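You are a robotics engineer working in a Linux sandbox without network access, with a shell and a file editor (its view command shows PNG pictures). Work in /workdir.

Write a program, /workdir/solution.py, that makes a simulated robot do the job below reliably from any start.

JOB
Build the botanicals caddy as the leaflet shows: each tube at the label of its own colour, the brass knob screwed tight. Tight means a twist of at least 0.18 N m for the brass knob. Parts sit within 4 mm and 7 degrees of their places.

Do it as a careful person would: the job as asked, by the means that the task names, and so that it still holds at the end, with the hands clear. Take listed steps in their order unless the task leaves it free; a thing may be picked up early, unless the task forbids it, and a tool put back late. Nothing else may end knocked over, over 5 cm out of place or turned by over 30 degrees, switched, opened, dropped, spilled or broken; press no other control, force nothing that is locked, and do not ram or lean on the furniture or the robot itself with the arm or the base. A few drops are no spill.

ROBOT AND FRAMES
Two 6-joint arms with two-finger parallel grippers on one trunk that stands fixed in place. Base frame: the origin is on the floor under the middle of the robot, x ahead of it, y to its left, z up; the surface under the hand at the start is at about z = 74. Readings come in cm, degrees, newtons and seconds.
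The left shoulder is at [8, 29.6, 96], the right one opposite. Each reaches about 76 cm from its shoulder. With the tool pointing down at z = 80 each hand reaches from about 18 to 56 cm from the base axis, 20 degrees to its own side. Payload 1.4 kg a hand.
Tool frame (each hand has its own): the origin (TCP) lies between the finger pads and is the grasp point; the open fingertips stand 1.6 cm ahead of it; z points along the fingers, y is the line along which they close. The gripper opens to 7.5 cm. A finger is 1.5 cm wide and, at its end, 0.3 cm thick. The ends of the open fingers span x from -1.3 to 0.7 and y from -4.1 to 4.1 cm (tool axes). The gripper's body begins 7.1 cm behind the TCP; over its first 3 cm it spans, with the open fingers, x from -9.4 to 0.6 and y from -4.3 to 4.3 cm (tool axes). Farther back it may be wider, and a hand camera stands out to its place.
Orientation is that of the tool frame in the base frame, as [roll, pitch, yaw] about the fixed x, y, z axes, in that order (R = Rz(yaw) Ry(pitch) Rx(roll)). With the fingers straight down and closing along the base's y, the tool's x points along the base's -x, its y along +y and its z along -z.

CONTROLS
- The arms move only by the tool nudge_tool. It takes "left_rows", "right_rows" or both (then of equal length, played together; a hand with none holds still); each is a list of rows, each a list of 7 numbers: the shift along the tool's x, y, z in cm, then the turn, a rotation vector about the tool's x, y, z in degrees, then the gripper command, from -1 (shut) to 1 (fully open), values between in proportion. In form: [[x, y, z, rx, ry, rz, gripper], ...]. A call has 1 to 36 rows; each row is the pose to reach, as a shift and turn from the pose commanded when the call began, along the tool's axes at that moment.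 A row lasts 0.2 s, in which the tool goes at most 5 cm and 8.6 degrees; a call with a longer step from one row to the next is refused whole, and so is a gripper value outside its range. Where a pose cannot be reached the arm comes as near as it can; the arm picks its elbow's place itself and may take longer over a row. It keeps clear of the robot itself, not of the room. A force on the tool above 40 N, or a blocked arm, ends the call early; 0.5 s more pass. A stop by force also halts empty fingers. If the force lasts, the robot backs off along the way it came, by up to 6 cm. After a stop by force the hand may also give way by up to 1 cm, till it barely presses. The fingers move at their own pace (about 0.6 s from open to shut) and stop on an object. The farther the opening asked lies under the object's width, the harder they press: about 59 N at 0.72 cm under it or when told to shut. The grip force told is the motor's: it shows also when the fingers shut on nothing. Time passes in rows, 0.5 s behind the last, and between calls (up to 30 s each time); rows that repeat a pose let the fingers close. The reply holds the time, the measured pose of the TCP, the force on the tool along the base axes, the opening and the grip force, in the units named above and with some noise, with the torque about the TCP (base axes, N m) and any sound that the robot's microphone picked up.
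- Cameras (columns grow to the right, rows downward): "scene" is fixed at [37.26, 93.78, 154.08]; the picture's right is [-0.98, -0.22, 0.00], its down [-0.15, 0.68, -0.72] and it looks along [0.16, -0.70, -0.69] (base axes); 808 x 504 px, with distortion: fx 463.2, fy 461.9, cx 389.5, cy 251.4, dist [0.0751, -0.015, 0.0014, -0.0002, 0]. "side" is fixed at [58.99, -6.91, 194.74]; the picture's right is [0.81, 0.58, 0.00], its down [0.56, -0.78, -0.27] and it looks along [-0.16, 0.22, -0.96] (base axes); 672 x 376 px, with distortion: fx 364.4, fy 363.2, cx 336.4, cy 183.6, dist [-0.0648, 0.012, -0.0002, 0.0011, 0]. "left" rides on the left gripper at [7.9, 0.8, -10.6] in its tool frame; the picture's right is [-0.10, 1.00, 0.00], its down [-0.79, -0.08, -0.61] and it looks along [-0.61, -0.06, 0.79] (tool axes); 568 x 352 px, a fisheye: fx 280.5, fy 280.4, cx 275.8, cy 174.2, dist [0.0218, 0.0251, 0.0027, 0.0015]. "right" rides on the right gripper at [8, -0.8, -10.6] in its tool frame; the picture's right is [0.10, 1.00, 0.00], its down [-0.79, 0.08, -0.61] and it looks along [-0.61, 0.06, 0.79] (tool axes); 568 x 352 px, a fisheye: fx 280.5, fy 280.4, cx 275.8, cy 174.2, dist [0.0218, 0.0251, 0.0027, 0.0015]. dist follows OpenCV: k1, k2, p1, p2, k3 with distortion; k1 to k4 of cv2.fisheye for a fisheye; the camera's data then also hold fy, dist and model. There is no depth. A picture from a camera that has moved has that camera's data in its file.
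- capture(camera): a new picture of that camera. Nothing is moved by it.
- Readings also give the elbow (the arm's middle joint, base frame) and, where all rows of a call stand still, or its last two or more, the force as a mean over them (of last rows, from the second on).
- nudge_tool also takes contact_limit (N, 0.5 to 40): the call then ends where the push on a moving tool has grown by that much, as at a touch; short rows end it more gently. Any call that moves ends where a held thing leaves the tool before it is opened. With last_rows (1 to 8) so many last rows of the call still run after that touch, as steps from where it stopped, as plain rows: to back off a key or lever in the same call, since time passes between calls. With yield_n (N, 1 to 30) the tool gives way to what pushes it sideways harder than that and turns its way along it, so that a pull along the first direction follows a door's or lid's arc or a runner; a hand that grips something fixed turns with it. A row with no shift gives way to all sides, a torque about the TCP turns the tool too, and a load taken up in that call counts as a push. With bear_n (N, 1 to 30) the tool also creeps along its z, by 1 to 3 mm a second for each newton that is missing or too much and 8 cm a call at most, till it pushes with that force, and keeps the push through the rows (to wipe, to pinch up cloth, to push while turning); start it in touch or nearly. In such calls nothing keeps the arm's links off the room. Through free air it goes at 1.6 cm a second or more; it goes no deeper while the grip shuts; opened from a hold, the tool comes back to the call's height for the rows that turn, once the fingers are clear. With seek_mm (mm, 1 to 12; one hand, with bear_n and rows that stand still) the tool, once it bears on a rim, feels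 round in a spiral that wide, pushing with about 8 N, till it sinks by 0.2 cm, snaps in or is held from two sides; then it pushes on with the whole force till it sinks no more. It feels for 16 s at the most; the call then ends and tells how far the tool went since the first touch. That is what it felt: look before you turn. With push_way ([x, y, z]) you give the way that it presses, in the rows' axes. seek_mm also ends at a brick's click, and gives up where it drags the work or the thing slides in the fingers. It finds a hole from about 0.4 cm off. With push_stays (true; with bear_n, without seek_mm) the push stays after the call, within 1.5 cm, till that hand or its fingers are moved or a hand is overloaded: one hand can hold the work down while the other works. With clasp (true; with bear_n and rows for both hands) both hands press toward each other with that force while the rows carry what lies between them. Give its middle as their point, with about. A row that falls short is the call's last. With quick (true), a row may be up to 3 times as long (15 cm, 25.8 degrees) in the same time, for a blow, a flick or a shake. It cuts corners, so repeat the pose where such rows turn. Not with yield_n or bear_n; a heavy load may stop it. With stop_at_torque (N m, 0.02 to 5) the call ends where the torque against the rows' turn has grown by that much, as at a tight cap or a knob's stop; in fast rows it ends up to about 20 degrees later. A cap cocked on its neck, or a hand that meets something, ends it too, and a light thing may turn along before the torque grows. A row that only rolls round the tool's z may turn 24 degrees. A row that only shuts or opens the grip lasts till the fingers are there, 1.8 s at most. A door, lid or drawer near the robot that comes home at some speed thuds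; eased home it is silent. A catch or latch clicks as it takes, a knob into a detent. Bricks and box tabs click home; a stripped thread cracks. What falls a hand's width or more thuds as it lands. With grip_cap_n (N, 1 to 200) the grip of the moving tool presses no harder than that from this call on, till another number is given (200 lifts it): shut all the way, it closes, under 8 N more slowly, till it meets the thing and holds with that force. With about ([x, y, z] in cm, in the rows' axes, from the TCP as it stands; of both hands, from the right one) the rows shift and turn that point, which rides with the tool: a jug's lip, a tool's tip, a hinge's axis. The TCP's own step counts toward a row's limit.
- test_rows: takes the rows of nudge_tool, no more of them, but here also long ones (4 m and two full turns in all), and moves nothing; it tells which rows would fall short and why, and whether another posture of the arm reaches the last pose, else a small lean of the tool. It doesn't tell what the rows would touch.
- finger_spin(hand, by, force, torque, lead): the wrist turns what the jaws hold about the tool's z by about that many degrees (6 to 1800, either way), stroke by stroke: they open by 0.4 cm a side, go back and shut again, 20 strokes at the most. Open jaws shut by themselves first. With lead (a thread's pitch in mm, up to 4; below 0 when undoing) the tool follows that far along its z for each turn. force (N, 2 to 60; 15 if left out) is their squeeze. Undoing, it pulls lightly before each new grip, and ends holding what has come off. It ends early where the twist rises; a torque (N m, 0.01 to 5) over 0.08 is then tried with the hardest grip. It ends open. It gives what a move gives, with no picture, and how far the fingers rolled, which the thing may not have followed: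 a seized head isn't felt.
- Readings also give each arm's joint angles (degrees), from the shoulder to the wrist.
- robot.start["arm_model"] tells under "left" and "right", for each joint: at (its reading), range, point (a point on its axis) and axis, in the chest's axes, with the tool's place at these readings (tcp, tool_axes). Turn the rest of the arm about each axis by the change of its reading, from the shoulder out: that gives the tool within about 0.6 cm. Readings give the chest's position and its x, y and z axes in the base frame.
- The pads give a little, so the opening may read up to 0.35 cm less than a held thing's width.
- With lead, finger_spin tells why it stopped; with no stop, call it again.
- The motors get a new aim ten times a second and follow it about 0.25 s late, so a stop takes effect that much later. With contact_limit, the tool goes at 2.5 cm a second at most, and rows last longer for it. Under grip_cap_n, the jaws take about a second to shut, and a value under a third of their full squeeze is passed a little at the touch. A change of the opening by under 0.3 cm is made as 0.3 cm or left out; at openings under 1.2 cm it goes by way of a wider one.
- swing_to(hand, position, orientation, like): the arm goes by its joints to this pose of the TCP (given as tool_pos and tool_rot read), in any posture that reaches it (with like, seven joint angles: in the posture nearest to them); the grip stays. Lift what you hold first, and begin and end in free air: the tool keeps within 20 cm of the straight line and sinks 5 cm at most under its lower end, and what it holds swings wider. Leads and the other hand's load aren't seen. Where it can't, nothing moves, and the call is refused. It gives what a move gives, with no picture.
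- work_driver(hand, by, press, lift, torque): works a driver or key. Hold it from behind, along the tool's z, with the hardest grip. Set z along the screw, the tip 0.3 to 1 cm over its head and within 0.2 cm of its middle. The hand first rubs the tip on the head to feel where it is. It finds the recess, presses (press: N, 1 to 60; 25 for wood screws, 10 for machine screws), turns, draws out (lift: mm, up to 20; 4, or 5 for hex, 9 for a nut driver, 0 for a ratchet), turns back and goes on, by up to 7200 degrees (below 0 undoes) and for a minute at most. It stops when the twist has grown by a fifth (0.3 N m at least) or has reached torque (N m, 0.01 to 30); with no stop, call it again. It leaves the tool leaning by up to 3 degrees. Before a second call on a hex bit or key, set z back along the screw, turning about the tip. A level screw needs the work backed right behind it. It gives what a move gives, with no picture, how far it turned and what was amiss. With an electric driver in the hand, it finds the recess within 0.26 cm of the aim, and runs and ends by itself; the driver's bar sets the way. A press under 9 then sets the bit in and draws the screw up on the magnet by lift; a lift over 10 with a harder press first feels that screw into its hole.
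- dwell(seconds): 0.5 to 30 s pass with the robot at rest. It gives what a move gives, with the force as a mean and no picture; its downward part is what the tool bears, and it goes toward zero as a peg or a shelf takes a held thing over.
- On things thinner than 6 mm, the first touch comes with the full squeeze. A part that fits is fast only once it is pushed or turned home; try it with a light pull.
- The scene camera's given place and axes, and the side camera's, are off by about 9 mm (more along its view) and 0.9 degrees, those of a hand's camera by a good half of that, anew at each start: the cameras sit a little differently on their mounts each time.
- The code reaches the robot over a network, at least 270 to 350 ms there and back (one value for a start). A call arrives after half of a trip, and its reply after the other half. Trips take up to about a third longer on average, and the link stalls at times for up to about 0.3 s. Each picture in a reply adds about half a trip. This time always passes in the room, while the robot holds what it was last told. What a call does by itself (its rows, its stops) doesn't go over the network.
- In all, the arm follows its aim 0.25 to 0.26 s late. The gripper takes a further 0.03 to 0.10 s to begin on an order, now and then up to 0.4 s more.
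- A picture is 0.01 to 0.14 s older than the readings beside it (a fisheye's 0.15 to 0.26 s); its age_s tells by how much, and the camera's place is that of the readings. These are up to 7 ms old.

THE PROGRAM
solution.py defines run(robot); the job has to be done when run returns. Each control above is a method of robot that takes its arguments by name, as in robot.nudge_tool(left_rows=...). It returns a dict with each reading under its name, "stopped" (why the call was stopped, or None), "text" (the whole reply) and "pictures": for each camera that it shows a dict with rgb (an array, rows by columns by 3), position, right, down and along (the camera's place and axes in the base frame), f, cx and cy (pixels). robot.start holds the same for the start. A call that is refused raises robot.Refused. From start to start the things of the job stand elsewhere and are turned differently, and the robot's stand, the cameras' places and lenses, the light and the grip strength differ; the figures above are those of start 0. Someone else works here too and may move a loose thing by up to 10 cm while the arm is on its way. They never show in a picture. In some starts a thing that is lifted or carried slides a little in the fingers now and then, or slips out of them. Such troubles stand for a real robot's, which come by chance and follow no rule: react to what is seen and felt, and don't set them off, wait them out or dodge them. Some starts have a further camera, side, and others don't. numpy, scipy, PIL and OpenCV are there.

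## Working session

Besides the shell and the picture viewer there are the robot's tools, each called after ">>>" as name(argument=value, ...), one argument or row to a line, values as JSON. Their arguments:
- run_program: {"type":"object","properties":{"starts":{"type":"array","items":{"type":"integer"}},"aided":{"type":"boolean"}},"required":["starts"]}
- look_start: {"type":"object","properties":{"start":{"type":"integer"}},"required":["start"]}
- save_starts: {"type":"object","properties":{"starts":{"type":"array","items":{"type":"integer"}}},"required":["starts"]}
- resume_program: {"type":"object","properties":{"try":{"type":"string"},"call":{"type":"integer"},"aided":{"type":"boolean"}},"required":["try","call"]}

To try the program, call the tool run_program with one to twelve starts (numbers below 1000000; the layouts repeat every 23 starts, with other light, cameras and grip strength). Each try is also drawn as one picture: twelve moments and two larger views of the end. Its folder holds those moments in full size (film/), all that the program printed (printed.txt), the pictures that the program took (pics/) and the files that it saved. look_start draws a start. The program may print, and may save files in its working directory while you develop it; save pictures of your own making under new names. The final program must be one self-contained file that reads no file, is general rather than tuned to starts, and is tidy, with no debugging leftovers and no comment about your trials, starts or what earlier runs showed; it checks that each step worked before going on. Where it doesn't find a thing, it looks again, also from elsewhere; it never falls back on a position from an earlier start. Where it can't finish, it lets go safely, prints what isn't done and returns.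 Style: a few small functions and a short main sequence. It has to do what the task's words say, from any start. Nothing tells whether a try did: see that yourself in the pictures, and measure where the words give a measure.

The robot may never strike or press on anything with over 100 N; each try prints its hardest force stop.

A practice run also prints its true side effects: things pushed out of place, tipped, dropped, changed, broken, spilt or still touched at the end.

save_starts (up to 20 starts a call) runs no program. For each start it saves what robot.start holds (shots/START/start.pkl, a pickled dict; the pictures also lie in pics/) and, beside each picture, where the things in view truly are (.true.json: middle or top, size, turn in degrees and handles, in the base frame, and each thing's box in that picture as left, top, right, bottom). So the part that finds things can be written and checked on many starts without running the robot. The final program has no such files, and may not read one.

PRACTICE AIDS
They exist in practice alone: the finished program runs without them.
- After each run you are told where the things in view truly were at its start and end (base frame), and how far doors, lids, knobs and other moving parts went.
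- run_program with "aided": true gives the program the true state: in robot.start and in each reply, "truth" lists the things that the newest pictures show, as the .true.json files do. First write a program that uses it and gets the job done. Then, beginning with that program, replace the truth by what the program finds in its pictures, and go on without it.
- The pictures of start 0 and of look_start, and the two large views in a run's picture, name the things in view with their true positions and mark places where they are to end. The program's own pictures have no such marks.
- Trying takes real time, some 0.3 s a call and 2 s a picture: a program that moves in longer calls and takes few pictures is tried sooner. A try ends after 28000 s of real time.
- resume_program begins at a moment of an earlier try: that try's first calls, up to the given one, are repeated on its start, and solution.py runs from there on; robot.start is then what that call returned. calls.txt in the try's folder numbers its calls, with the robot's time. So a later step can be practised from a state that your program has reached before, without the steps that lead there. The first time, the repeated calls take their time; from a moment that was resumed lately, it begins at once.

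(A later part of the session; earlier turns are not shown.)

```bash
cd /workdir && ls && cat build.sh lg.sh && wc -l src/*.py && cat src/a_geometry.py src/b_model.py
```

```text
bak
build.sh
lg.sh
pics
runs
shots
solution.py
src
start0
tmp
#!/bin/bash
cd /workdir
if [ "$1" = final ]; then cat src/[a-y]_*.py > solution.py; else cat src/[a-z]_*.py > solution.py; fi
python3 -c "import ast;ast.parse(open('solution.py').read())" && wc -l solution.py
#!/bin/bash
# compact log view: lg.sh RUN [from to]
sed -E 's/ q \[[^]]*\]//; s/  */ /g; s/\[ /[/g; s/ \]/]/g; s/persist\///; s/set_down\///; s/build\///; s/fit_part\///; s/, /,/g; s/; the commanded pose.*//; s/\] \[-?[0-9.]+,-?[0-9.]+,(-?[0-9.]+)\] w/] \1 w/' runs/$1*/log.txt | awk -v a=${2:-0} -v b=${3:-9999} '$1>=a && $1<=b' | cut -c1-170
  115 src/a_geometry.py
  125 src/b_model.py
  222 src/c_arm.py
  100 src/d_vision.py
  184 src/e_world.py
  320 src/f_job.py
  110 src/z_dev.py
 1176 total
"""Build the botanicals caddy: sleeve, guide plate, sleeve, seven tubes, brass knob.

One Kalman filter holds the errors of the arms, the cameras and the parts' places. It is fed
by fitting the parts' outlines to the pictures, and every move is aimed through it.
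Lengths are in cm, angles in degrees, and poses are 4x4 matrices.
"""
from collections import namedtuple
from functools import cache

import cv2
import numpy as np
from numpy.linalg import inv, norm
from scipy.spatial import ConvexHull
from scipy.spatial.transform import Rotation

X, Y, Z = range(3)
TABLE = 74.0

# A part is a stack of drums (radius, bottom, top) on its own z axis, some with a ring of holes.
# The drum numbered `painted` carries its colour; `grip` is the height at which it is held.
Shape = namedtuple("Shape", "drums hole painted grip")
BASE = Shape([(10.0, 0, 2.0), (0.4, 2.0, 14.2)], 1.45, 0, 4.0)
PLATE = Shape([(8.0, 0, 0.6), (1.25, 0.6, 2.4)], 1.45, 0, 2.2)
SLEEVE = Shape([(1.2, 0, 4.2)], 0, 0, 3.2)
TUBE = Shape([(1.0, 0.25, 7.9), (1.3, 8.9, 10.5)], 0, 1, 9.8)
KNOB = Shape([(1.2, 0, 0.55), (0.88, 0.85, 1.7), (1.6, 1.7, 3.1), (1.3, 3.4, 3.45)], 0, 2, 2.6)
LABELS = ("blue", "red", "yellow", "purple", "green", "pink", "orange")
SECTOR = 360 / len(LABELS)
RING = 5.8
WELLS = RING * np.exp(1j * np.radians(SECTOR * np.arange(len(LABELS))))
BASE_TOP, ROD_TOP = (drum[2] for drum in BASE.drums)
STACK = np.cumsum([BASE_TOP] + [shape.drums[-1][2] for shape in (SLEEVE, PLATE, SLEEVE)])
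THREAD_START = ROD_TOP - 0.68
WELL_FLOOR = 0.85

# Ranges of hue, saturation and brightness, taking the table's grey as neutral and as 1.
COLOURS = {"marble": (-180, 180, 0.0, 0.2, 1.2, 9), "bamboo": (28, 62, 0.22, 0.66, 0.3, 9),
           "walnut": (8, 29, 0.2, 0.75, 0, 1.05), "brass": (36, 62, 0.3, 1, 0, 9),
           "blue": (-145, -115, 0.3, 1, 0, 9), "red": (-9, 9, 0.48, 1, 0, 9),
           "yellow": (42, 75, 0.5, 1, 0, 9), "purple": (-104, -65, 0.28, 1, 0, 9),
           "green": (95, 150, 0.2, 1, 0, 9), "pink": (-55, -5, 0.15, 0.52, 0, 9),
           "orange": (16, 35, 0.58, 1, 0.5, 9), "grey": (-180, 180, 0.0, 0.2, 0, 9)}


class Trouble(Exception):
    """A step did not work."""


# ---------------------------------------------------------------- geometry

def shift(x=0.0, y=0.0, z=0.0):
    pose = np.eye(4)
    pose[:3, 3] = x, y, z
    return pose


def turn(axis, angle):
    pose, i, j = np.eye(4), (axis + 1) % 3, (axis + 2) % 3
    pose[i, i] = pose[j, j] = np.cos(np.radians(angle))
    pose[j, i] = np.sin(np.radians(angle))
    pose[i, j] = -pose[j, i]
    return pose


def to_pose(step):
    """The pose for six numbers: a shift and a rotation vector."""
    pose = shift(*step[:3])
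    pose[:3, :3] = cv2.Rodrigues(np.radians(step[3:]))[0]
    return pose


def to_step(pose):
    return np.r_[pose[:3, 3], Rotation.from_matrix(pose[:3, :3]).as_rotvec(degrees=True)]


def carry(pose, points):
    return np.asarray(points) @ pose[:3, :3].T + pose[:3, 3]


def between(start, goal, pace):
    """Poses along the straight way to the goal; the first and last steps are short ones."""
    way, spin = goal[:3, 3] - start[:3, 3], to_step(inv(start) @ goal) * (0, 0, 0, 1, 1, 1)
    count = int(max(norm(way) / pace, norm(spin) / 4.5)) + 1
    shares = np.r_[0.15, 1:count, count - 0.3, count] / count
    return [shift(*way * share) @ start @ to_pose(spin * share) for share in shares]


def bearing(vector):
    return np.degrees(np.arctan2(vector[Y], vector[X]))


def flat(points):
    """The first two coordinates as complex numbers."""
    return points[..., X] + 1j * points[..., Y]


def raised(spots, height):
    return np.stack([spots.real, spots.imag, np.zeros(spots.shape) + height], -1)


def circle(radius, height, centre=0j):
    """A level circle in short pieces, as rows of middle and extent."""
    count = int(16 + 7 * radius)
    spokes = np.exp(2j * np.pi * np.arange(count) / count)
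    return np.c_[raised(centre + radius * spokes, height), raised(2j * np.pi * radius * spokes / count, 0)]


def line(start, end, spacing=0.4):
    """A straight line in short pieces, as rows of middle and extent."""
    way = np.subtract(end, start)
    count = int(norm(way) / spacing) + 1
    points = start + np.outer((np.arange(count) + 0.5) / count, way)
    return np.c_[points, np.tile(way / count, (count, 1))]


# ---------------------------------------------------------------- what is known

class Belief:
    """Mean and covariance of all the small unknown errors."""

    def __init__(self):
        self.mean, self.cov = np.zeros(0), np.zeros((0, 0))

    def add(self, sigma):
        slot = len(self.mean) + np.arange(len(sigma))
        self.mean, self.cov = np.pad(self.mean, (0, len(slot))), np.pad(self.cov, (0, len(slot)))
        self.fade(slot, 0, sigma)
        return slot

    @property
    def state(self):
        return self.mean, self.cov

    @state.setter
    def state(self, state):
        self.mean, self.cov = state

    def fade(self, slot, keep, sigma):
        """Keep a share of these errors and add fresh doubt to them."""
        scale = np.ones(len(self.mean))
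        scale[slot] = keep
        self.mean, self.cov = self.mean * scale, self.cov * np.outer(scale, scale)
        self.cov[slot, slot] += np.square(sigma)


class Frame:
    """A pose, free or riding on a parent, that is known up to an error in the belief."""

    def __init__(self, belief, anchor=None, sigma=np.zeros(6), parent=None):
        self.belief, self.anchor, self.parent = belief, anchor, parent
        self.slot = belief.add(sigma)

    def put(self, anchor, sigma=np.zeros(6), parent=None):
        self.anchor, self.parent = anchor, parent
        self.belief.fade(self.slot, 0, sigma)

    def doubt(self, sigma):
        self.belief.fade(self.slot, 1, sigma)

    def slots(self):
        return np.r_[self.slot, self.parent.slots()] if self.parent else self.slot

    def pose(self, errors=None):
        errors = self.belief.mean if errors is None else errors
        own = self.anchor @ to_pose(errors[self.slot])
        return self.parent.pose(errors) @ own if self.parent else own


class Part(Frame):
    def __init__(self, belief, name, shape, colour):
        super().__init__(belief)
        self.name, self.shape, self.colour = name, shape, colour
        self.girth = next(2 * radius for radius, _, top in shape.drums if top > shape.grip)
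        self.seat = self.mouths = None

    def assign(self, seat, *mouths):
        """Give the part its place on the base, and the heights at which it meets the rod or a hole."""
        self.seat, self.mouths = seat, np.subtract(mouths, seat[Z, 3])

    def renumber(self, wells):
        """Turn the part's axes on by so many wells, with all that is known about it."""
        change, mix = turn(Z, SECTOR * wells), np.eye(len(self.belief.mean))
        mix[np.ix_(self.slot, self.slot)] = np.kron(np.eye(2), change[:3, :3].T)
        self.belief.mean, self.belief.cov = mix @ self.belief.mean, mix @ self.belief.cov @ mix.T
        self.anchor = self.anchor @ change

    def outline(self, eye):
        """The part's edges for an eye at this place, all in the part's own axes."""
        edges = []
        for radius, bottom, top in self.shape.drums:
            edges += [circle(radius, bottom), circle(radius - 0.03, top)]
            graze = np.arccos(min(radius / abs(flat(eye)), 1))
            for spot in radius * np.exp(1j * (np.angle(flat(eye)) + np.array([graze, -graze]))):
                edges.append(line(raised(spot, bottom), raised(spot, top)))
        top = self.shape.drums[0][2]
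        for well in WELLS if self.shape.hole else ():
            edges.append(circle(self.shape.hole, top - 0.1, well))
            if self.shape is PLATE:
                edges.append(circle(self.shape.hole, 0, well))
            else:
                label = raised(np.array([7.8 - 2.2j, 9.3 - 2.2j, 9.3 + 2.2j, 7.8 + 2.2j]) * well / RING, top)
                edges += [line(label[k - 1], label[k], 0.7) for k in range(4)]
        return np.vstack(edges)

    def hides(self, eye, points):
        """Which of the points lie behind this part."""
        local = inv(self.pose())
        points = carry(local, points)
        rays = carry(local, eye) - points + 1e-9
        start, way = flat(points), flat(rays)
        hidden = np.zeros(len(points), bool)
        for radius, bottom, top in self.shape.drums:
            span = np.sort([(z - points[:, Z]) / rays[:, Z] for z in (bottom + 0.02, top - 0.11)], 0).clip(0, 1)
            hit = (span[1] > span[0]) & (abs(start + way * np.clip(-(start / way).real, *span)) < radius - 0.05)
            if radius > RING:
                ends = (start + way * span)[..., None]
                hit &= ~(abs(ends - WELLS) < self.shape.hole + 0.03).all(0).any(1)
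            hidden |= hit
        return hidden

    def skin(self, pose=None):
        """Points all over the part, to keep the hands away from."""
        rings = [circle(radius, z)[:, :3] for outer, bottom, top in self.shape.drums
                 for radius in np.arange(outer, 0, -2.0)
                 for z in np.linspace(top, bottom, int((top - bottom) / 1.2) + 1)]
        return carry(self.pose() if pose is None else pose, np.vstack(rings)[::3])


class Fingers(Frame):
    """The fingers' edges, which tell how a hand's camera sits on its mount."""
    EDGES = ([(-0.644, 0, 1.4), (-1.266, 0, 0.7), (-1.876, 0, 0), (-2.834, 0, -1.5), (-4.158, 0, -3.5)],
             [(0.6, 0.239, 1.3), (0.6, 0.466, 0), (0.6, 0.699, -1.3), (0.6, 1.408, -3), (0.6, 2.076, -4.6)],
             [(0.449, 0.05, 1.6), (0.449, 0.25, 1.6)])

    def outline(self, _eye):
        chains = [np.add(chain, (0, self.parent.width / 2, 0)) * (1, side, 1)
                  for chain in self.EDGES for side in (1, -1)]
        return np.vstack([line(a, b, 0.15) for chain in chains for a, b in zip(chain, chain[1:])])
```

```bash
cd /workdir && cat src/c_arm.py src/d_vision.py
```

```text
# ---------------------------------------------------------------- the arms

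LINKS = ((Z, shift(2, 0, 0)), (Y, shift(z=26.4)), (Y, shift(z=25.22)),
         (Y, shift(z=7.4)), (X, shift()), (Z, shift(4.4, 0, 16.65)))
JOINT_RANGE = np.array([(-140, -80, 14, -70, -82, -112), (140, 112, 150, 97, 82, 112)])
PAD = shift(-0.2, 0, 0.5)
OPEN = 7.5
CRUISE = TABLE + 16.5
FRICTION = np.array([0.3, 0.7, 0.55, 0.4, 0.35, 0.25])
# How far a joint may be from its reading: a fixed offset, sag per metre of lever,
# play with its last direction, and a rest that changes from pose to pose.
JOINT_DOUBT = np.array([(0.6, 0.7, 0.7, 2.2, 2.2, 2.6), (0.0, 1.0, 0.7, 2.5, 2.0, 0.5),
                        (0.15, 0.02, 0.02, 0.05, 0.06, 0.06), (0.03, 0.04, 0.04, 0.12, 0.12, 0.12)])
SHOULDER_DOUBT = (0.6, 0.5, 0.25, 0.25, 0.6, 0)


def box(xs, ys, zs):
    return [(x, y, z) for x in xs for y in ys for z in zs]


@cache
def hand_blocks(width):
    """Corners of convex blocks that cover a hand: finger ends and roots, body, wrist, camera."""
    tip, waist = box((0.6, -0.6), (0, 0.3), [1.6]), box((0.6, -2.9), (0, 0.7), [-1.3])
    end = tip + box([-1.9], (0, 0.3), [0]) + waist
    root = waist + box((0.6, -3.0), (0, 2.8), [-6.3]) + box((0.6, -6.6), (0, 1.0), [-7.1])
    fingers = [np.add(block, (0, width / 2, 0)) * (1, side, 1) for block in (end, root) for side in (1, -1)]
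    return fingers + [np.array(block) for block in (
        box((-9.4, 0.8), (-4.5, 4.5), (-7.1, -13)), box((-8.5, 0.5), (-5, 5), (-13, -26)),
        box((0, 9.2), (-2.5, 2.5), (-9.8, -12.3)))]


@cache
def hand_faces(width):
    return [ConvexHull(block).equations for block in hand_blocks(width)]


def hand_gaps(points, width):
    """How far points, given in the tool's axes, are from the hand."""
    return np.min([(faces[:, :3] @ points.T + faces[:, 3:]).max(0) for faces in hand_faces(width)], 0)


def chain(joints):
    """The poses of an arm's links, from its shoulder out to the tool."""
    poses = [np.eye(4)]
    for (axis, link), angle in zip(LINKS, joints):
        poses.append(poses[-1] @ turn(axis, angle) @ link)
    return poses


def solve(pose):
    """The joint angles that give the tool this pose from the shoulder."""
    wrist = (pose @ inv(LINKS[5][1]))[:3, 3]
    plane = turn(Z, -bearing(wrist))[:3, :3]
    wrist, axes = plane @ wrist, plane @ pose[:3, :3]
    pitch = np.arctan2(axes[X, Z], axes[Z, Z]) % (2 * np.pi)
    upper, fore, last = (link[Z, 3] for _, link in LINKS[1:4])
    reach = wrist[Z] + 1j * (wrist[X] - LINKS[0][1][X, 3]) - last * np.exp(1j * pitch)
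    elbow = np.arccos(np.clip((abs(reach) ** 2 - upper ** 2 - fore ** 2) / (2 * upper * fore), -1, 1))
    lean = np.angle(reach / (upper + fore * np.exp(1j * elbow)))
    return np.degrees([np.arctan2(plane[X, Y], plane[X, X]), lean, elbow, pitch - lean - elbow,
                       -np.arcsin(axes[Y, Z].clip(-1, 1)), np.arctan2(axes[Y, X], axes[Y, Y])])


class Arm:
    def __init__(self, robot, side, belief):
        self.robot, self.side, self.belief = robot, side, belief
        self.outward = 1 if side == "left" else -1
        self.shoulder = np.add(robot.start["chest position"], (6, 30 * self.outward, 0))
        self.mount = Frame(belief, shift(*self.shoulder), SHOULDER_DOUBT)
        self.slot = belief.add(JOINT_DOUBT.ravel())
        self.joints, self.way = None, np.zeros(6)
        self.lag = np.array([-FRICTION, FRICTION])
        self.read(robot.start)
        self.command, self.opening = self.joints, OPEN
        self.hold, self.load = Frame(belief, PAD, parent=self), None

    def read(self, reply):
        pose = shift(*reply[self.side + "_tool_pos"])
        pose[:3, :3] = Rotation.from_euler("xyz", reply[self.side + "_tool_rot"], degrees=True).as_matrix()
        joints = solve(inv(self.mount.anchor) @ pose)
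        if self.joints is not None:
            moved = joints - self.joints
            self.way = np.clip(self.way + moved / 0.2, -1, 1)
            keep = np.exp(-norm(moved) / 40)
            self.belief.fade(self.slot[-6:], keep, JOINT_DOUBT[-1] * np.sqrt(1 - keep ** 2))
        self.joints, self.width, self.reply = joints, reply[self.side + "_width"], reply
        poses = chain(joints)
        weight = carry(poses[-1], (-3, 0, -10))
        self.levers = np.array([np.cross(weight - pose[:3, 3], (0, 0, -0.01)) @ pose[:3, axis]
                                for pose, (axis, _) in zip(poses, LINKS)])

    def slots(self):
        return np.r_[self.slot, self.mount.slot]

    def faults(self, errors):
        """By how much the joints truly stand off their readings."""
        causes = [np.ones(6), self.levers - (0, 0.35, 0.2, 0, 0, 0), self.way, np.ones(6)]
        return (errors[self.slot].reshape(-1, 6) * causes).sum(0)

    def pose(self, errors=None):
        errors = self.belief.mean if errors is None else errors
        return self.mount.pose(errors) @ chain(self.joints + self.faults(errors))[-1]

    def angles(self, pose):
        """The joints' readings at which the tool truly has this pose."""
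        return solve(inv(self.mount.pose()) @ pose) - self.faults(self.belief.mean)

    def hides(self, eye, points):
        """Which of the points lie behind this hand, leaving out its camera."""
        local = inv(self.pose())
        points, eye = carry(local, points), carry(local, eye)
        hidden = np.zeros(len(points), bool)
        for faces in hand_faces(self.width)[:-1]:
            gap = points @ faces[:, :3].T + faces[:, 3] - 0.15
            rate = (eye - points) @ faces[:, :3].T + 1e-9
            enter = np.where(rate < 0, -gap / rate, 0).max(1)
            hidden |= enter < np.where(rate > 0, -gap / rate, 1).min(1)
        return hidden

    def twist(self):
        """The torque on the tool about the vertical, in N m."""
        return self.reply[self.side + "_moment"][Z]

    def send(self, commands, **options):
        """Play joint commands, a row each, and tell whether all of them ran."""
        for first in range(0, len(commands), 36):
            batch, back = commands[first:first + 36], inv(chain(self.command)[-1])
            rows = [[*to_step(back @ chain(row)[-1]), 2 * self.opening / OPEN - 1] for row in batch]
            self.read(self.robot.nudge_tool(**{self.side + "_rows": np.array(rows).tolist()}, **options))
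            cut = self.reply["stopped"] or "out of reach" in self.reply["text"]
            self.command = self.joints if cut else batch[-1]
            if self.load and self.width < 1.5:
                raise Trouble(f"the {self.load.name} is not in the fingers")
            if cut:
                return False
        return True

    def drive(self, aims, free=True, **options):
        """Bring the joints to these readings, leading each by the lag that friction gives it.

        The lags are learnt from moves that end in free air.
        """
        last, lead, way, commands = self.joints, self.command - self.joints, np.zeros(6), []
        for aim in aims:
            moving = abs(aim - last) > 0.05
            way, last = np.where(moving, aim - last, way), np.where(moving, aim, last)
            lead = lead + (np.select([way < 0, way > 0], self.lag, lead) - lead).clip(-1, 1)
            commands.append(last + lead)
        done = self.send(commands, **options)
        if done and free:
            seen = (self.command - self.joints).clip(-2.5, 2.5)
            self.lag += 0.85 * (seen - self.lag) * [way < 0, way > 0]
        return done

    def follow(self, poses, **options):
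        return self.drive([self.angles(pose) for pose in poses], **options)

    def move(self, goal, pace=1.0, **options):
        return self.follow(between(self.pose(), goal, pace), **options)

    def trim(self, frame, spot, within=0.05):
        """Bring a frame that rides on the hand over a spot, with the wrist alone, which moves finest."""
        for _ in range(4):
            miss = (spot - frame.pose()[:3, 3])[:2]
            if norm(miss) < within:
                break
            sweeps = [np.cross(pose[:3, axis], frame.pose()[:3, 3] - self.shoulder - pose[:3, 3])[:2]
                      for pose, axis in zip(chain(self.joints)[3:], (Y, X))]
            change = np.degrees(np.linalg.lstsq(np.transpose(sweeps), miss, rcond=0.1)[0]).clip(-2, 2)
            self.drive([self.joints + np.r_[0, 0, 0, change, 0]] * 2)

    def grip(self, opening):
        self.opening = opening
        self.send([self.command])

    def take(self, part):
        """Shut the fingers on the part. The pads centre it and square it to themselves."""
        held = inv(self.pose() @ PAD) @ part.pose() @ shift(z=part.shape.grip)
        held[Y, 3] = 0
        squaring = to_pose(np.r_[0, 0, 0, np.degrees(np.cross(held[:3, Z], held[:3, Z] * (1, 0, 1)))])
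        self.hold.put(PAD, (0.12, 0.02, 0.12, 0.7, 1.0, 1.0), self)
        part.put(squaring @ held @ shift(z=-part.shape.grip), parent=self.hold)
        self.load, self.origin = part, self.pose()
        self.grip(0)

    def overhead(self, pose):
        """The pose lifted till hand and load pass over everything, tipped up if that is out of reach."""
        corners = np.vstack(hand_blocks(self.width))
        if self.load:
            corners = np.r_[corners, carry(inv(self.pose()), self.load.skin())]
        heading = turn(Z, bearing(pose[:3, 3] - self.shoulder))
        for tip in range(0, 25, 3):
            high = pose.copy()
            high[:3, :3] = (heading @ turn(Y, -tip) @ heading.T @ pose)[:3, :3]
            high[Z, 3] += max(CRUISE - carry(high, corners)[:, Z].min(), 0)
            joints = self.angles(high)
            if joints[2] > 24 and joints[3] < 92:
                break
        return high

    def travel(self, goal):
        """Go up, across and down to the goal."""
        stops = [self.pose(), self.overhead(self.pose()), self.overhead(goal), goal]
        if not self.follow([pose for a, b in zip(stops, stops[1:]) for pose in between(a, b, 2.5)]):
            raise Trouble(f"the {self.side} arm was stopped on its way")

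    def strain(self, pose, width, obstacles, rise=0):
        """What a pose and a rise from it cost: little where easy and clear, infinity where impossible."""
        if rise:
            return self.strain(pose, width, obstacles) + self.strain(shift(z=rise) @ pose, width, obstacles)
        joints = self.angles(pose)
        if (joints < JOINT_RANGE[0]).any() or (joints > JOINT_RANGE[1]).any():
            return np.inf
        room = min(hand_gaps(carry(inv(pose), obstacles), width).min(),
                   carry(pose, np.vstack(hand_blocks(width)))[:, Z].min() - TABLE)
        if room < 0.1:
            return np.inf
        elbow = max(50 - joints[2], joints[2] - 125, 0)
        return (elbow / 15) ** 2 + (joints[4] / 40) ** 2 + (joints[5] / 60) ** 2 + (max(1.3 - room, 0) / 0.35) ** 2


# ---------------------------------------------------------------- seeing

TABLE_TOP = np.arange(16, 86, 0.4)[:, None] + 1j * np.arange(-56, 68, 0.4)
STIFFNESS = 0.15  # matched edges that an error of one standard deviation has to gain
SEEN = 0.28  # the share of its edges that a part has to show


def sample(field, pixels):
    pixels = np.atleast_2d(pixels).astype(np.complex64)
    return cv2.remap(field, pixels.real.copy(), pixels.imag.copy(), cv2.INTER_LINEAR)


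def twists(frame):
    """How a frame shifts and turns, in the base frame, with each of the errors."""
    errors, back = frame.belief.mean, inv(frame.pose())
    columns = np.zeros((6, len(errors)))
    for index in frame.slots():
        change = frame.pose(errors + 1e-4 * (np.arange(len(errors)) == index)) @ back * 1e4
        columns[:, index] = change[(0, 1, 2, 2, 0, 1), (3, 3, 3, 1, 2, 0)]
    return columns


class View:
    """One picture. Pixels are complex numbers: column + 1j * row."""

    def __init__(self, camera, picture):
        self.camera, self.lens = camera, picture
        self.image = cv2.GaussianBlur(np.asarray(picture["rgb"], np.float32), (0, 0), 0.6)
        slope = (cv2.Sobel(self.image, -1, 1, 0) + 1j * cv2.Sobel(self.image, -1, 0, 1)) / 8
        tensor = (slope ** 2).sum(2)
        tensor /= abs(tensor) + 12 + 4 * np.median(abs(tensor))
        self.grain = np.dstack([tensor.real, tensor.imag])
        table = self.pixels(raised(TABLE_TOP[::8, ::8].ravel(), TABLE))
        shades = sample(self.image, table[self.shows(table)] if self.shows(table).any() else table)[0] + 1
        plain = np.ptp(shades, axis=1) / shades.max(1) + 0.5 * (abs(shades[:, 1] - 150) > 75)
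        self.grey = np.median(shades[plain <= max(plain.min(), 0.25)], 0)
        self.hsv = cv2.cvtColor(self.image / self.grey, cv2.COLOR_RGB2HSV)
        self.hsv[..., 0] = (self.hsv[..., 0] + 180) % 360 - 180

    def pixels(self, points):
        points = carry(inv(self.camera.pose()), points)
        lens, k, spot = self.lens, np.r_[self.lens.get("dist", ()), np.zeros(5)], flat(points) + 1e-9
        angle = np.arctan2(abs(spot), points[..., Z])
        if lens.get("model") == "fisheye":
            spot *= angle * np.polyval([*k[3::-1], 1], np.minimum(angle, 1.3) ** 2) / abs(spot)
        else:
            spot *= np.tan(np.minimum(angle, 1.4)) / abs(spot)
            square, skew = np.minimum(abs(spot) ** 2, 2), k[3] + 1j * k[2]
            spot *= np.polyval([k[4], k[1], k[0], 1], square) + 2 * (spot * skew.conjugate()).real
            spot += skew * square
        return spot.real * lens["f"] + lens["cx"] + 1j * (spot.imag * lens.get("fy", lens["f"]) + lens["cy"])

    def tinted(self, colour, points, fade=1.0):
        """Whether the picture has this colour, perhaps faded, at each of these points, from 0 to 1."""
        low, high = np.multiply(COLOURS[colour][::2], (1, fade, fade ** 3)), COLOURS[colour][1::2]
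        return sample(np.float32(((self.hsv >= low) & (self.hsv <= high)).all(2)), self.pixels(points))

    def shows(self, pixels):
        rows, columns = self.image.shape[:2]
        return (abs(pixels.real - columns / 2) < columns / 2 - 5) & (abs(pixels.imag - rows / 2) < rows / 2 - 5)

    def trace(self, outline):
        """An outline's pixels, its pieces' extents, and how the pixels move as it shifts and turns."""
        points, extents = outline[:, :3], outline[:, 3:]
        pixels, *nudged = self.pixels(points + 0.01 * np.eye(4, 3, -1)[:, None])
        slopes = (nudged - pixels).T * 100
        return pixels, (slopes * extents).sum(1), np.c_[slopes, np.cross(points, slopes)]

    def match(self, pixels, normals, blur=0.5):
        """How well the picture's edges run along each of these pixels, from -1 to 1."""
        return (flat(sample(cv2.GaussianBlur(self.grain, (0, 0), blur), pixels)) / normals ** 2).real

    def search(self, pixels, normals, motion, weights):
        """The likeliest step, in standard deviations of each motion, that lays the pixels on edges."""
        some = slice(0, None, len(pixels) // 300 + 1)
        pixels, normals, motion, weights = pixels[some], normals[some], motion[some], weights[some] * some.step
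        _, sizes, modes = np.linalg.svd(np.r_[motion.real, motion.imag] / np.sqrt(len(pixels)), False)
        sizes, modes, chance, best = sizes[:8] + 1e-3, modes[:8], np.random.default_rng(0), np.zeros((1, 8))
        radius = 1.4 * sizes[0]
        while radius > 0.6:
            count, blur = 4000 if radius > 6 else 800, max(radius / 7, 0.7)
            tries = best[np.arange(count) % len(best)]
            tries[len(best):] += chance.normal(size=(count - len(best), 8)) * np.minimum(radius / sizes, 1.4)
            score = self.match(pixels + tries @ (modes @ motion.T), normals, blur) @ weights * np.hypot(1, blur)
            best = tries[np.argsort(STIFFNESS * (tries ** 2).sum(1) - score)[:40]]
            radius *= 0.55
        return best[0] @ modes

    def edges(self, pixels, normals, reach):
        """How far along each normal the next clear edge lies, and whether there is one."""
        steps = np.arange(-reach - 1, reach + 1.1, 0.25)
        strip = sample(self.image, pixels[:, None] + normals[:, None] * steps)
        slope, steps = norm(strip[:, 6:] - strip[:, :-6], axis=2), steps[4:-4]
        before, here, after = slope[:, :-2], slope[:, 1:-1], slope[:, 2:]
        peaks = np.where((here >= before) & (here > after) & (here > 7), here / (1 + (2 * steps / reach) ** 2), 0)
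        pick = np.arange(len(pixels)), peaks.argmax(1)
        fine = (before - after)[pick] / np.minimum((before - 2 * here + after)[pick], -1e-6) / 8
        return steps[pick[1]] + fine.clip(-0.2, 0.2), peaks[pick] > 0
```

```bash
cd /workdir && cat src/e_world.py src/z_dev.py
```

```text
# How a part may shift and turn unseen: on the table, in the fingers, in its seat, out of its seat.
NUDGE = (0.5, 0.5, 0, 0, 0, 2.5)
SLIDE = (0.6, 0.12, 0.6, 1.25, 6, 1.25)
WOBBLE = (0.02, 0.02, 0, 0.1, 0.1, 0.5)
JOLT = (0.5, 0.5, 0.5, 4, 4, 2.5)


class World:
    """The arms, cameras and parts, and the looking that keeps the belief about them true."""

    def __init__(self, robot):
        self.robot, self.belief = robot, Belief()
        self.arms = {side: Arm(robot, side, self.belief) for side in ("left", "right")}
        self.cameras = {}
        for name, picture in robot.start["pictures"].items():
            pose, arm = shift(*picture["position"]), self.arms.get(name)
            axes = np.transpose([picture["right"], picture["down"], picture["along"]])
            pose[:3, :3] = Rotation.from_matrix(axes).as_matrix()
            if arm:
                self.cameras[name] = Frame(self.belief, inv(arm.pose()) @ pose, np.full(6, 0.5), arm)
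            else:
                self.cameras[name] = Frame(self.belief, pose, (1.0, 1.0, 1.5, 0.9, 0.9, 0.9))
        self.base = Part(self.belief, "base", BASE, "marble")
        self.plate = Part(self.belief, "guide plate", PLATE, "bamboo")
        self.sleeves = [Part(self.belief, "sleeve", SLEEVE, "walnut") for _ in range(2)]
        self.tubes = [Part(self.belief, colour + " tube", TUBE, colour) for colour in LABELS]
        self.knob = Part(self.belief, "knob", KNOB, "brass")
        self.parts = [self.base, self.plate, *self.tubes, *self.sleeves, self.knob]

    def other(self, arm):
        return self.arms["right" if arm.side == "left" else "left"]

    def known(self):
        return [part for part in self.parts if part.anchor is not None and (part.parent or part).anchor is not None]

    def capture(self, *names):
        return [View(self.cameras[name], self.robot.capture(camera=name)["pictures"][name]) for name in names]

    def in_sight(self, view, points):
        eye, clear = view.camera.pose()[:3, 3], view.shows(view.pixels(points))
        for thing in [*self.arms.values(), *self.known()]:
            clear[clear] = ~thing.hides(eye, points[clear])
        return clear

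    def outline(self, view, parts):
        """The visible edges of these parts, and for each point the number of its part."""
        edges = [part.outline((inv(part.pose()) @ view.camera.pose())[:3, 3]) for part in parts]
        owners = np.repeat(range(len(parts)), [len(rows) for rows in edges])
        edges = np.vstack([np.c_[carry(part.pose(), rows[:, :3]), rows[:, 3:] @ part.pose()[:3, :3].T]
                           for part, rows in zip(parts, edges)])
        clear = self.in_sight(view, edges[:, :3]) | isinstance(parts[0], Fingers)
        return edges[clear], owners[clear]

    def paint(self, view, part):
        """How far the part shows its own colour where it is thought to be, from 0 to 1."""
        if part not in self.parts[1:] or part.parent not in (None, self.base):
            return 1
        radius, bottom, top = part.shape.drums[part.shape.painted]
        middle = (bottom + top) / 2
        spots = circle(4, top) if radius > RING else np.r_[circle(0.6 * radius, top), circle(radius, middle)]
        spots, centre = carry(part.pose(), spots[:, :3]), carry(part.pose(), (0, 0, middle))
        spots = spots[self.in_sight(view, spots)]
        return min(3 * view.tinted(part.colour, 0.7 * spots + 0.3 * centre, 0.7).mean(), 1) if len(spots) > 3 else 0.7

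    def fit(self, view, parts):
        """Fit the parts together to the view; the belief takes the fit in only where it is good.

        Tells the share of their edges that match and the weight of that evidence, or zeros.
        """
        prior, cov = self.belief.state
        sizes, modes = np.linalg.eigh(cov)
        root = (modes * np.sqrt(abs(sizes)))[:, sizes > 1e-8]
        effects = (np.array([twists(part) for part in parts]) - twists(view.camera)) @ root
        for reach in (None, 2.5, 2.0, 1.5):
            outline, owners = self.outline(view, parts)
            if len(outline) < 15:
                break
            pixels, extents, motion = view.trace(outline)
            normals, scale = 1j * np.exp(1j * np.angle(extents)), abs(motion[:, :3]).mean(1)
            weights = abs(extents) / np.sqrt(40 + np.bincount(owners, abs(extents)))[owners]
            motion = np.vstack([motion[owners == index] @ effect for index, effect in enumerate(effects)])
            if reach is None:
                step = view.search(pixels, normals, motion, weights)
            else:
                offsets, found = view.edges(pixels, normals, reach)
                slopes = (motion / normals[:, None]).real
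                trust = weights * found / (1 + (2.5 * offsets / reach) ** 2) / (0.4 + 0.02 * scale) ** 2
                spread = inv(np.eye(len(step)) + slopes.T * trust @ slopes)
                step = spread @ (slopes.T * trust) @ (offsets + slopes @ step)
            self.belief.mean = prior + root @ step
        else:
            evidence = view.match(pixels, normals)[0] @ weights * self.paint(view, parts[0]) - STIFFNESS * step @ step
            if evidence >= SEEN * weights.sum() + 0.5:
                self.belief.cov = root @ spread @ root.T
                return evidence / weights.sum(), evidence
        self.belief.mean = prior
        return 0, 0

    def track(self, views, part):
        """Follow a part and what sits on it, still or shifted a little, and tell whether it is seen."""
        riders = [other for other in self.known() if other.parent is part]
        for rider in riders:
            rider.doubt(WOBBLE)
        if part.parent is None:
            loose, drift = part, (np.reshape(NUDGE, (2, 3)) @ part.pose()[:3, :3] ** 2).ravel()
        else:
            loose, drift = (part, JOLT) if part.parent is self.base else (part.parent, SLIDE)
        before, tries = self.belief.state, []
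        for share, handicap, order in ((0.04, 0, 1), (1, 2, 1), (1, 2, -1))[:len(views) + 1]:
            self.belief.state = before
            loose.doubt(np.multiply(drift, share))
            if evidence := sum(self.fit(view, [part, *riders])[1] for view in views[::order]):
                tries.append((evidence - handicap, self.belief.state))
        _, self.belief.state = max(tries, key=lambda entry: entry[0], default=(0, before))
        return bool(tries)

    def look(self, cameras, *parts):
        """Take pictures and follow these parts in them."""
        views = self.capture(*cameras)
        for part in parts:
            if not self.track(views, part):
                raise Trouble(f"the {part.name} is not where it should be")

    def guesses(self, views, part, last=None):
        """Votes and resting poses for the part, at the lone patches of its colour in the views."""
        marker, lift = (self.plate, STACK[1]) if self.plate.parent is part else (part, 0)
        radius, bottom, top = marker.shape.drums[marker.shape.painted]
        foot, votes = TABLE + 0.6 * (part.shape is TUBE), 0
        level = raised(TABLE_TOP, foot + lift + (bottom + top) / 2)
        steps = np.arange(-int(2.5 * radius + 8), int(2.5 * radius + 9)) * 0.4
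        beyond = abs(steps[:, None] + 1j * steps) - radius
        inside, around = (np.float32(zone) / zone.sum() for zone in (beyond < 0, abs(beyond - 2.2) < 1))
        for view in views:
            patch = view.tinted(marker.colour, level)
            lone = (cv2.filter2D(patch, -1, inside) - 1.8 * cv2.filter2D(patch, -1, around)).clip(0, 1)
            votes += lone * (1 if part.shape is TUBE else cv2.filter2D(view.tinted("grey", level), -1, around) ** 2)
        if last is not None:
            votes *= np.exp(-abs(TABLE_TOP - flat(last[:, 3])) / 60)
        for _ in range(6):
            spot = TABLE_TOP.flat[votes.argmax()]
            if votes.max() > 0.08:
                yield votes.max(), shift(spot.real, spot.imag, foot) @ turn(Z, 0 if last is None else bearing(last[:, X]))
            votes[abs(TABLE_TOP - spot) < radius + 1] = 0

    def crowded(self, part):
        """Whether the part would stand where another one does."""
        return any(norm((other.pose() - part.pose())[:2, 3]) < other.shape.drums[0][0] + 1
                   for other in self.known() if other is not part and other.parent is None)

    def find(self, views, part):
        """Look for the part all over the table; it counts as found where two views show it."""
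        sigma = (2, 2, 0.05, 0.05, 0.05, 18) if part.shape.hole else (0.6, 0.6, 0.05, 0.3, 0.3, 0)
        before, best = self.belief.state, (1.0, None, self.belief.state)
        for votes, guess in list(self.guesses(views, part, part.pose() if part.anchor is not None else None)):
            self.belief.state = before
            part.put(guess, sigma)
            matches = [match for view in views if (match := self.fit(view, [part])[0])]
            if len(matches) > 1 and sum(matches) + votes > best[0] and not self.crowded(part):
                best = sum(matches) + votes, guess, self.belief.state
        _, part.anchor, self.belief.state = best
        if part is self.base and part.anchor is not None and not self.read_labels(views):
            part.anchor = None

    def read_labels(self, views):
        """Turn the base's axes so that its wells lie at the labels in their order, if these are clear."""
        strip = np.add.outer((8.1, 8.55, 9.0), 1j * np.linspace(-2, 2, 9)).ravel()
        spots = carry(self.base.pose(), raised(np.outer(WELLS / RING, strip).ravel(), BASE_TOP))
        tints = 0
        for view in views:
            hue, depth, _ = cv2.cvtColor(sample(view.image, view.pixels(spots)) / view.grey, cv2.COLOR_RGB2HSV)[0].T
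            tints += (np.exp(1j * np.radians(hue)) * depth * self.in_sight(view, spots)).reshape(len(WELLS), -1).mean(1)
        wanted = np.exp(1j * np.radians([np.mean(COLOURS[colour][:2]) for colour in LABELS]))
        votes = [np.vdot(wanted - wanted.mean(), np.roll(tints, -step)).real for step in range(len(WELLS))]
        self.base.renumber(np.argmax(votes))
        return max(votes) > 1.3 * sorted(votes)[-2] + 0.1

    def obstacles(self, arm, *but):
        """Points on everything that this arm has to keep clear of, with room around the other hand."""
        around = np.array(box(range(-12, 13, 2), range(-10, 11, 2), range(-28, 5, 2)))
        around = around[abs(hand_gaps(around, OPEN) - 1.5) < 1]
        parts = [part.skin() for part in self.known() if part not in but]
        return np.vstack([carry(self.other(arm).pose(), around), *parts])




# ================================================================ development logging
import pickle, sys, time, traceback
np.set_printoptions(suppress=True, precision=2, linewidth=200)
class Dev:
    out = None; ops = []; world = None; truth = []; t = 0; n = 0; replies = []; m = []; drop = 0; rng = np.random.default_rng(); dropped = {}
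def log(*a): print('%4d %6.1f' % (Dev.n, Dev.t), *a, file=Dev.out, flush=True)
def stack():
    f = sys._getframe(2); L = []
    while f and f.f_code.co_name != 'run':
        if not f.f_code.co_name.startswith(('_', '<')) and f.f_code.co_name not in ('drive', 'follow', 'send', 'install'): L.append(f.f_code.co_name)
        f = f.f_back
    return '/'.join(L[::-1])
class Spy:
    def __init__(s, r): s.r = r; s.start = r.start; s.Refused = r.Refused
    def __getattr__(s, name):
        def _call(**kw):
            if name == 'nudge_tool' and stack().endswith('set_down/travel'):
                side = [k for k in kw if k.endswith('rows')][0]; p = Dev.world.arms[side[:-5]].load; R = kw[side]
                if Dev.rng.random() < DROP.get(p.name.split()[-1], 0) and not Dev.dropped.get(p) and len(R) > 8:
                    k = Dev.rng.integers(1, len(R) - 3); Dev.dropped[p] = 1; log('INJECTED DROP', p.name, k, len(R))
                    kw[side] = (R[:k] + [r[:6] + [0.3] for r in R[k:k + 3]] + [R[k + 2][:6] + [-1]])[:36]
            o = getattr(s.r, name)(**kw); Dev.n += 1; Dev.t = o.get('t', Dev.t)
            if name == 'capture': note_truth(o)
            else: Dev.replies.append(o)
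            return o
        return _call
DROP = {}
def note_truth(o):
    new = o.get('truth') or []
    Dev.truth = new + [t for t in Dev.truth if not any(t['name'] == u['name'] for u in new)]
def true_of(part):
    key = {'base': 'caddy base', 'guide plate': 'guide plate', 'knob': 'brass knob'}.get(part.name) or ('walnut sleeve' if 'sleeve' in part.name else part.colour + '-capped')
    c = carry(part.pose(), (0, 0, {'knob': 3.55}.get(part.name, part.shape.drums[-1][2]) / 2))
    L = [t for t in Dev.truth if key in t['name']]
    return c, (min(L, key=lambda t: norm(c - t['centre'])) if L else None)
def describe(part):
    if part not in Dev.world.known(): return 'unknown'
    c, t = true_of(part); P = part.pose(); s = 'at %s tilt %.1f' % (c, np.degrees(np.arccos(min(P[2, 2], 1))))
    if t:
        e = c - t['centre']; b = Dev.world.base
        if part is not b and b.anchor is not None and true_of(b)[1]: e = e - true_of(b)[0] + true_of(b)[1]['centre']
        s += ' | err %s tt %s' % (e, t.get('tilt'))
        if part.shape.hole: s += ' yawerr %.1f' % ((bearing(P[:3, 0]) - t['yaw'] + 90 + SECTOR / 2) % SECTOR - SECTOR / 2)
    return s
_send = Arm.send
def _logged_send(self, commands, **kw):
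    Dev.replies = []; where = stack(); aim = getattr(self, 'aim', None); self.aim = None
    try: return _send(self, commands, **kw)
    finally:
        o = self.reply; h = self.side
        e = '' if aim is None else 'miss %s q %s' % (chain(self.joints)[-1][:3, 3] - chain(aim)[-1][:3, 3], (self.joints - aim).round(1))
        log(h[0], where, len(commands), self.pose()[:3, 3].round(1), e, 'F', o[h + '_force'], o[h + '_moment'], 'w', o[h + '_width'])
        ex = [l for r in Dev.replies for l in r['text'].split('\n') if not l.startswith(('t:', 'left_', 'right_', 'chest')) and 'joints allow a turn' not in l and l.strip()]
        if ex or o['stopped']: log('   !!', o['stopped'], ex)
Arm.send = _logged_send
_drive = Arm.drive
def _logged_drive(self, aims, *a, **kw):
    self.aim = aims[-1]; return _drive(self, aims, *a, **kw)
Arm.drive = _logged_drive
_fit = World.fit
def _logged_fit(self, view, parts, *a, **kw):
    m = _fit(self, view, parts, *a, **kw); Dev.m.append('%.0f' % (100 * m[0])); return m
World.fit = _logged_fit
_track = World.track
def _logged_track(self, views, part, *a, **kw):
    Dev.ops.append(('track', self.parts.index(part), stack()))
    Dev.m = []; ok = _track(self, views, part, *a, **kw); log('   track', part.name, 'ok' if ok else 'LOST', ' '.join(Dev.m), describe(part)); return ok
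World.track = _logged_track
_find = World.find
def _logged_find(self, views, part, *a, **kw):
    Dev.ops.append(('find', self.parts.index(part)))
    def find(): return _find(self, views, part, *a, **kw)
    ok = find(); log('   find', part.name, describe(part)); return ok
World.find = _logged_find
_capture = World.capture
def _logged_capture(self, *names):
    V = _capture(self, *names); Dev.ops.append(('capture', [(k, dict(v.lens, rgb=None)) for k, v in zip(names, V)], Dev.truth, Dev.n)); return V
World.capture = _logged_capture
_read = Arm.read
def _logged_read(self, r):
    if self.joints is not None: Dev.ops.append(('read', self.side, {k: v for k, v in r.items() if k.startswith(self.side)}))
    _read(self, r)
Arm.read = _logged_read
_take = Arm.take
def _logged_take(self, part): Dev.ops.append(('grab', self.side, Dev.world.parts.index(part))); _take(self, part)
Arm.take = _logged_take
def _logged_put(self, anchor, sigma=np.zeros(6), parent=None):
    if not stack().endswith(('find', 'take')) and 'find' not in stack(): Dev.ops.append(('put', Dev.world.parts.index(self), anchor, sigma, parent is not None))
    Frame.put(self, anchor, sigma, parent)
Part.put = _logged_put
_init = World.__init__
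def _logged_init(self, robot): Dev.world = self; _init(self, robot)
World.__init__ = _logged_init
_plan = plan
def plan(world, arm, part, *a, **kw):
    r = _plan(world, arm, part, *a, **kw)
    if 'urgency' in stack(): return r
    log('PLAN', arm.side, part.name, 'cost %.1f' % r[0], '' if r[1] is None else 'tilt %.0f' % np.degrees(np.arccos(-r[1][2, 2]))); return r
def _trouble(self, *a): log('TROUBLE', *a)
Trouble.__init__ = _trouble
_run = run
def run(robot):
    Dev.out = open('log.txt', 'w'); Dev.ops = []; Dev.truth = []; Dev.n = 0; note_truth(robot.start); t0 = time.process_time()
    try: _run(Spy(robot))
    except Exception: log(traceback.format_exc()); print(traceback.format_exc()[-100:])
    finally:
        log('END cpu %.0f' % (time.process_time() - t0))
        pickle.dump((robot.start, Dev.ops), open('ops.pkl', 'wb'))
```

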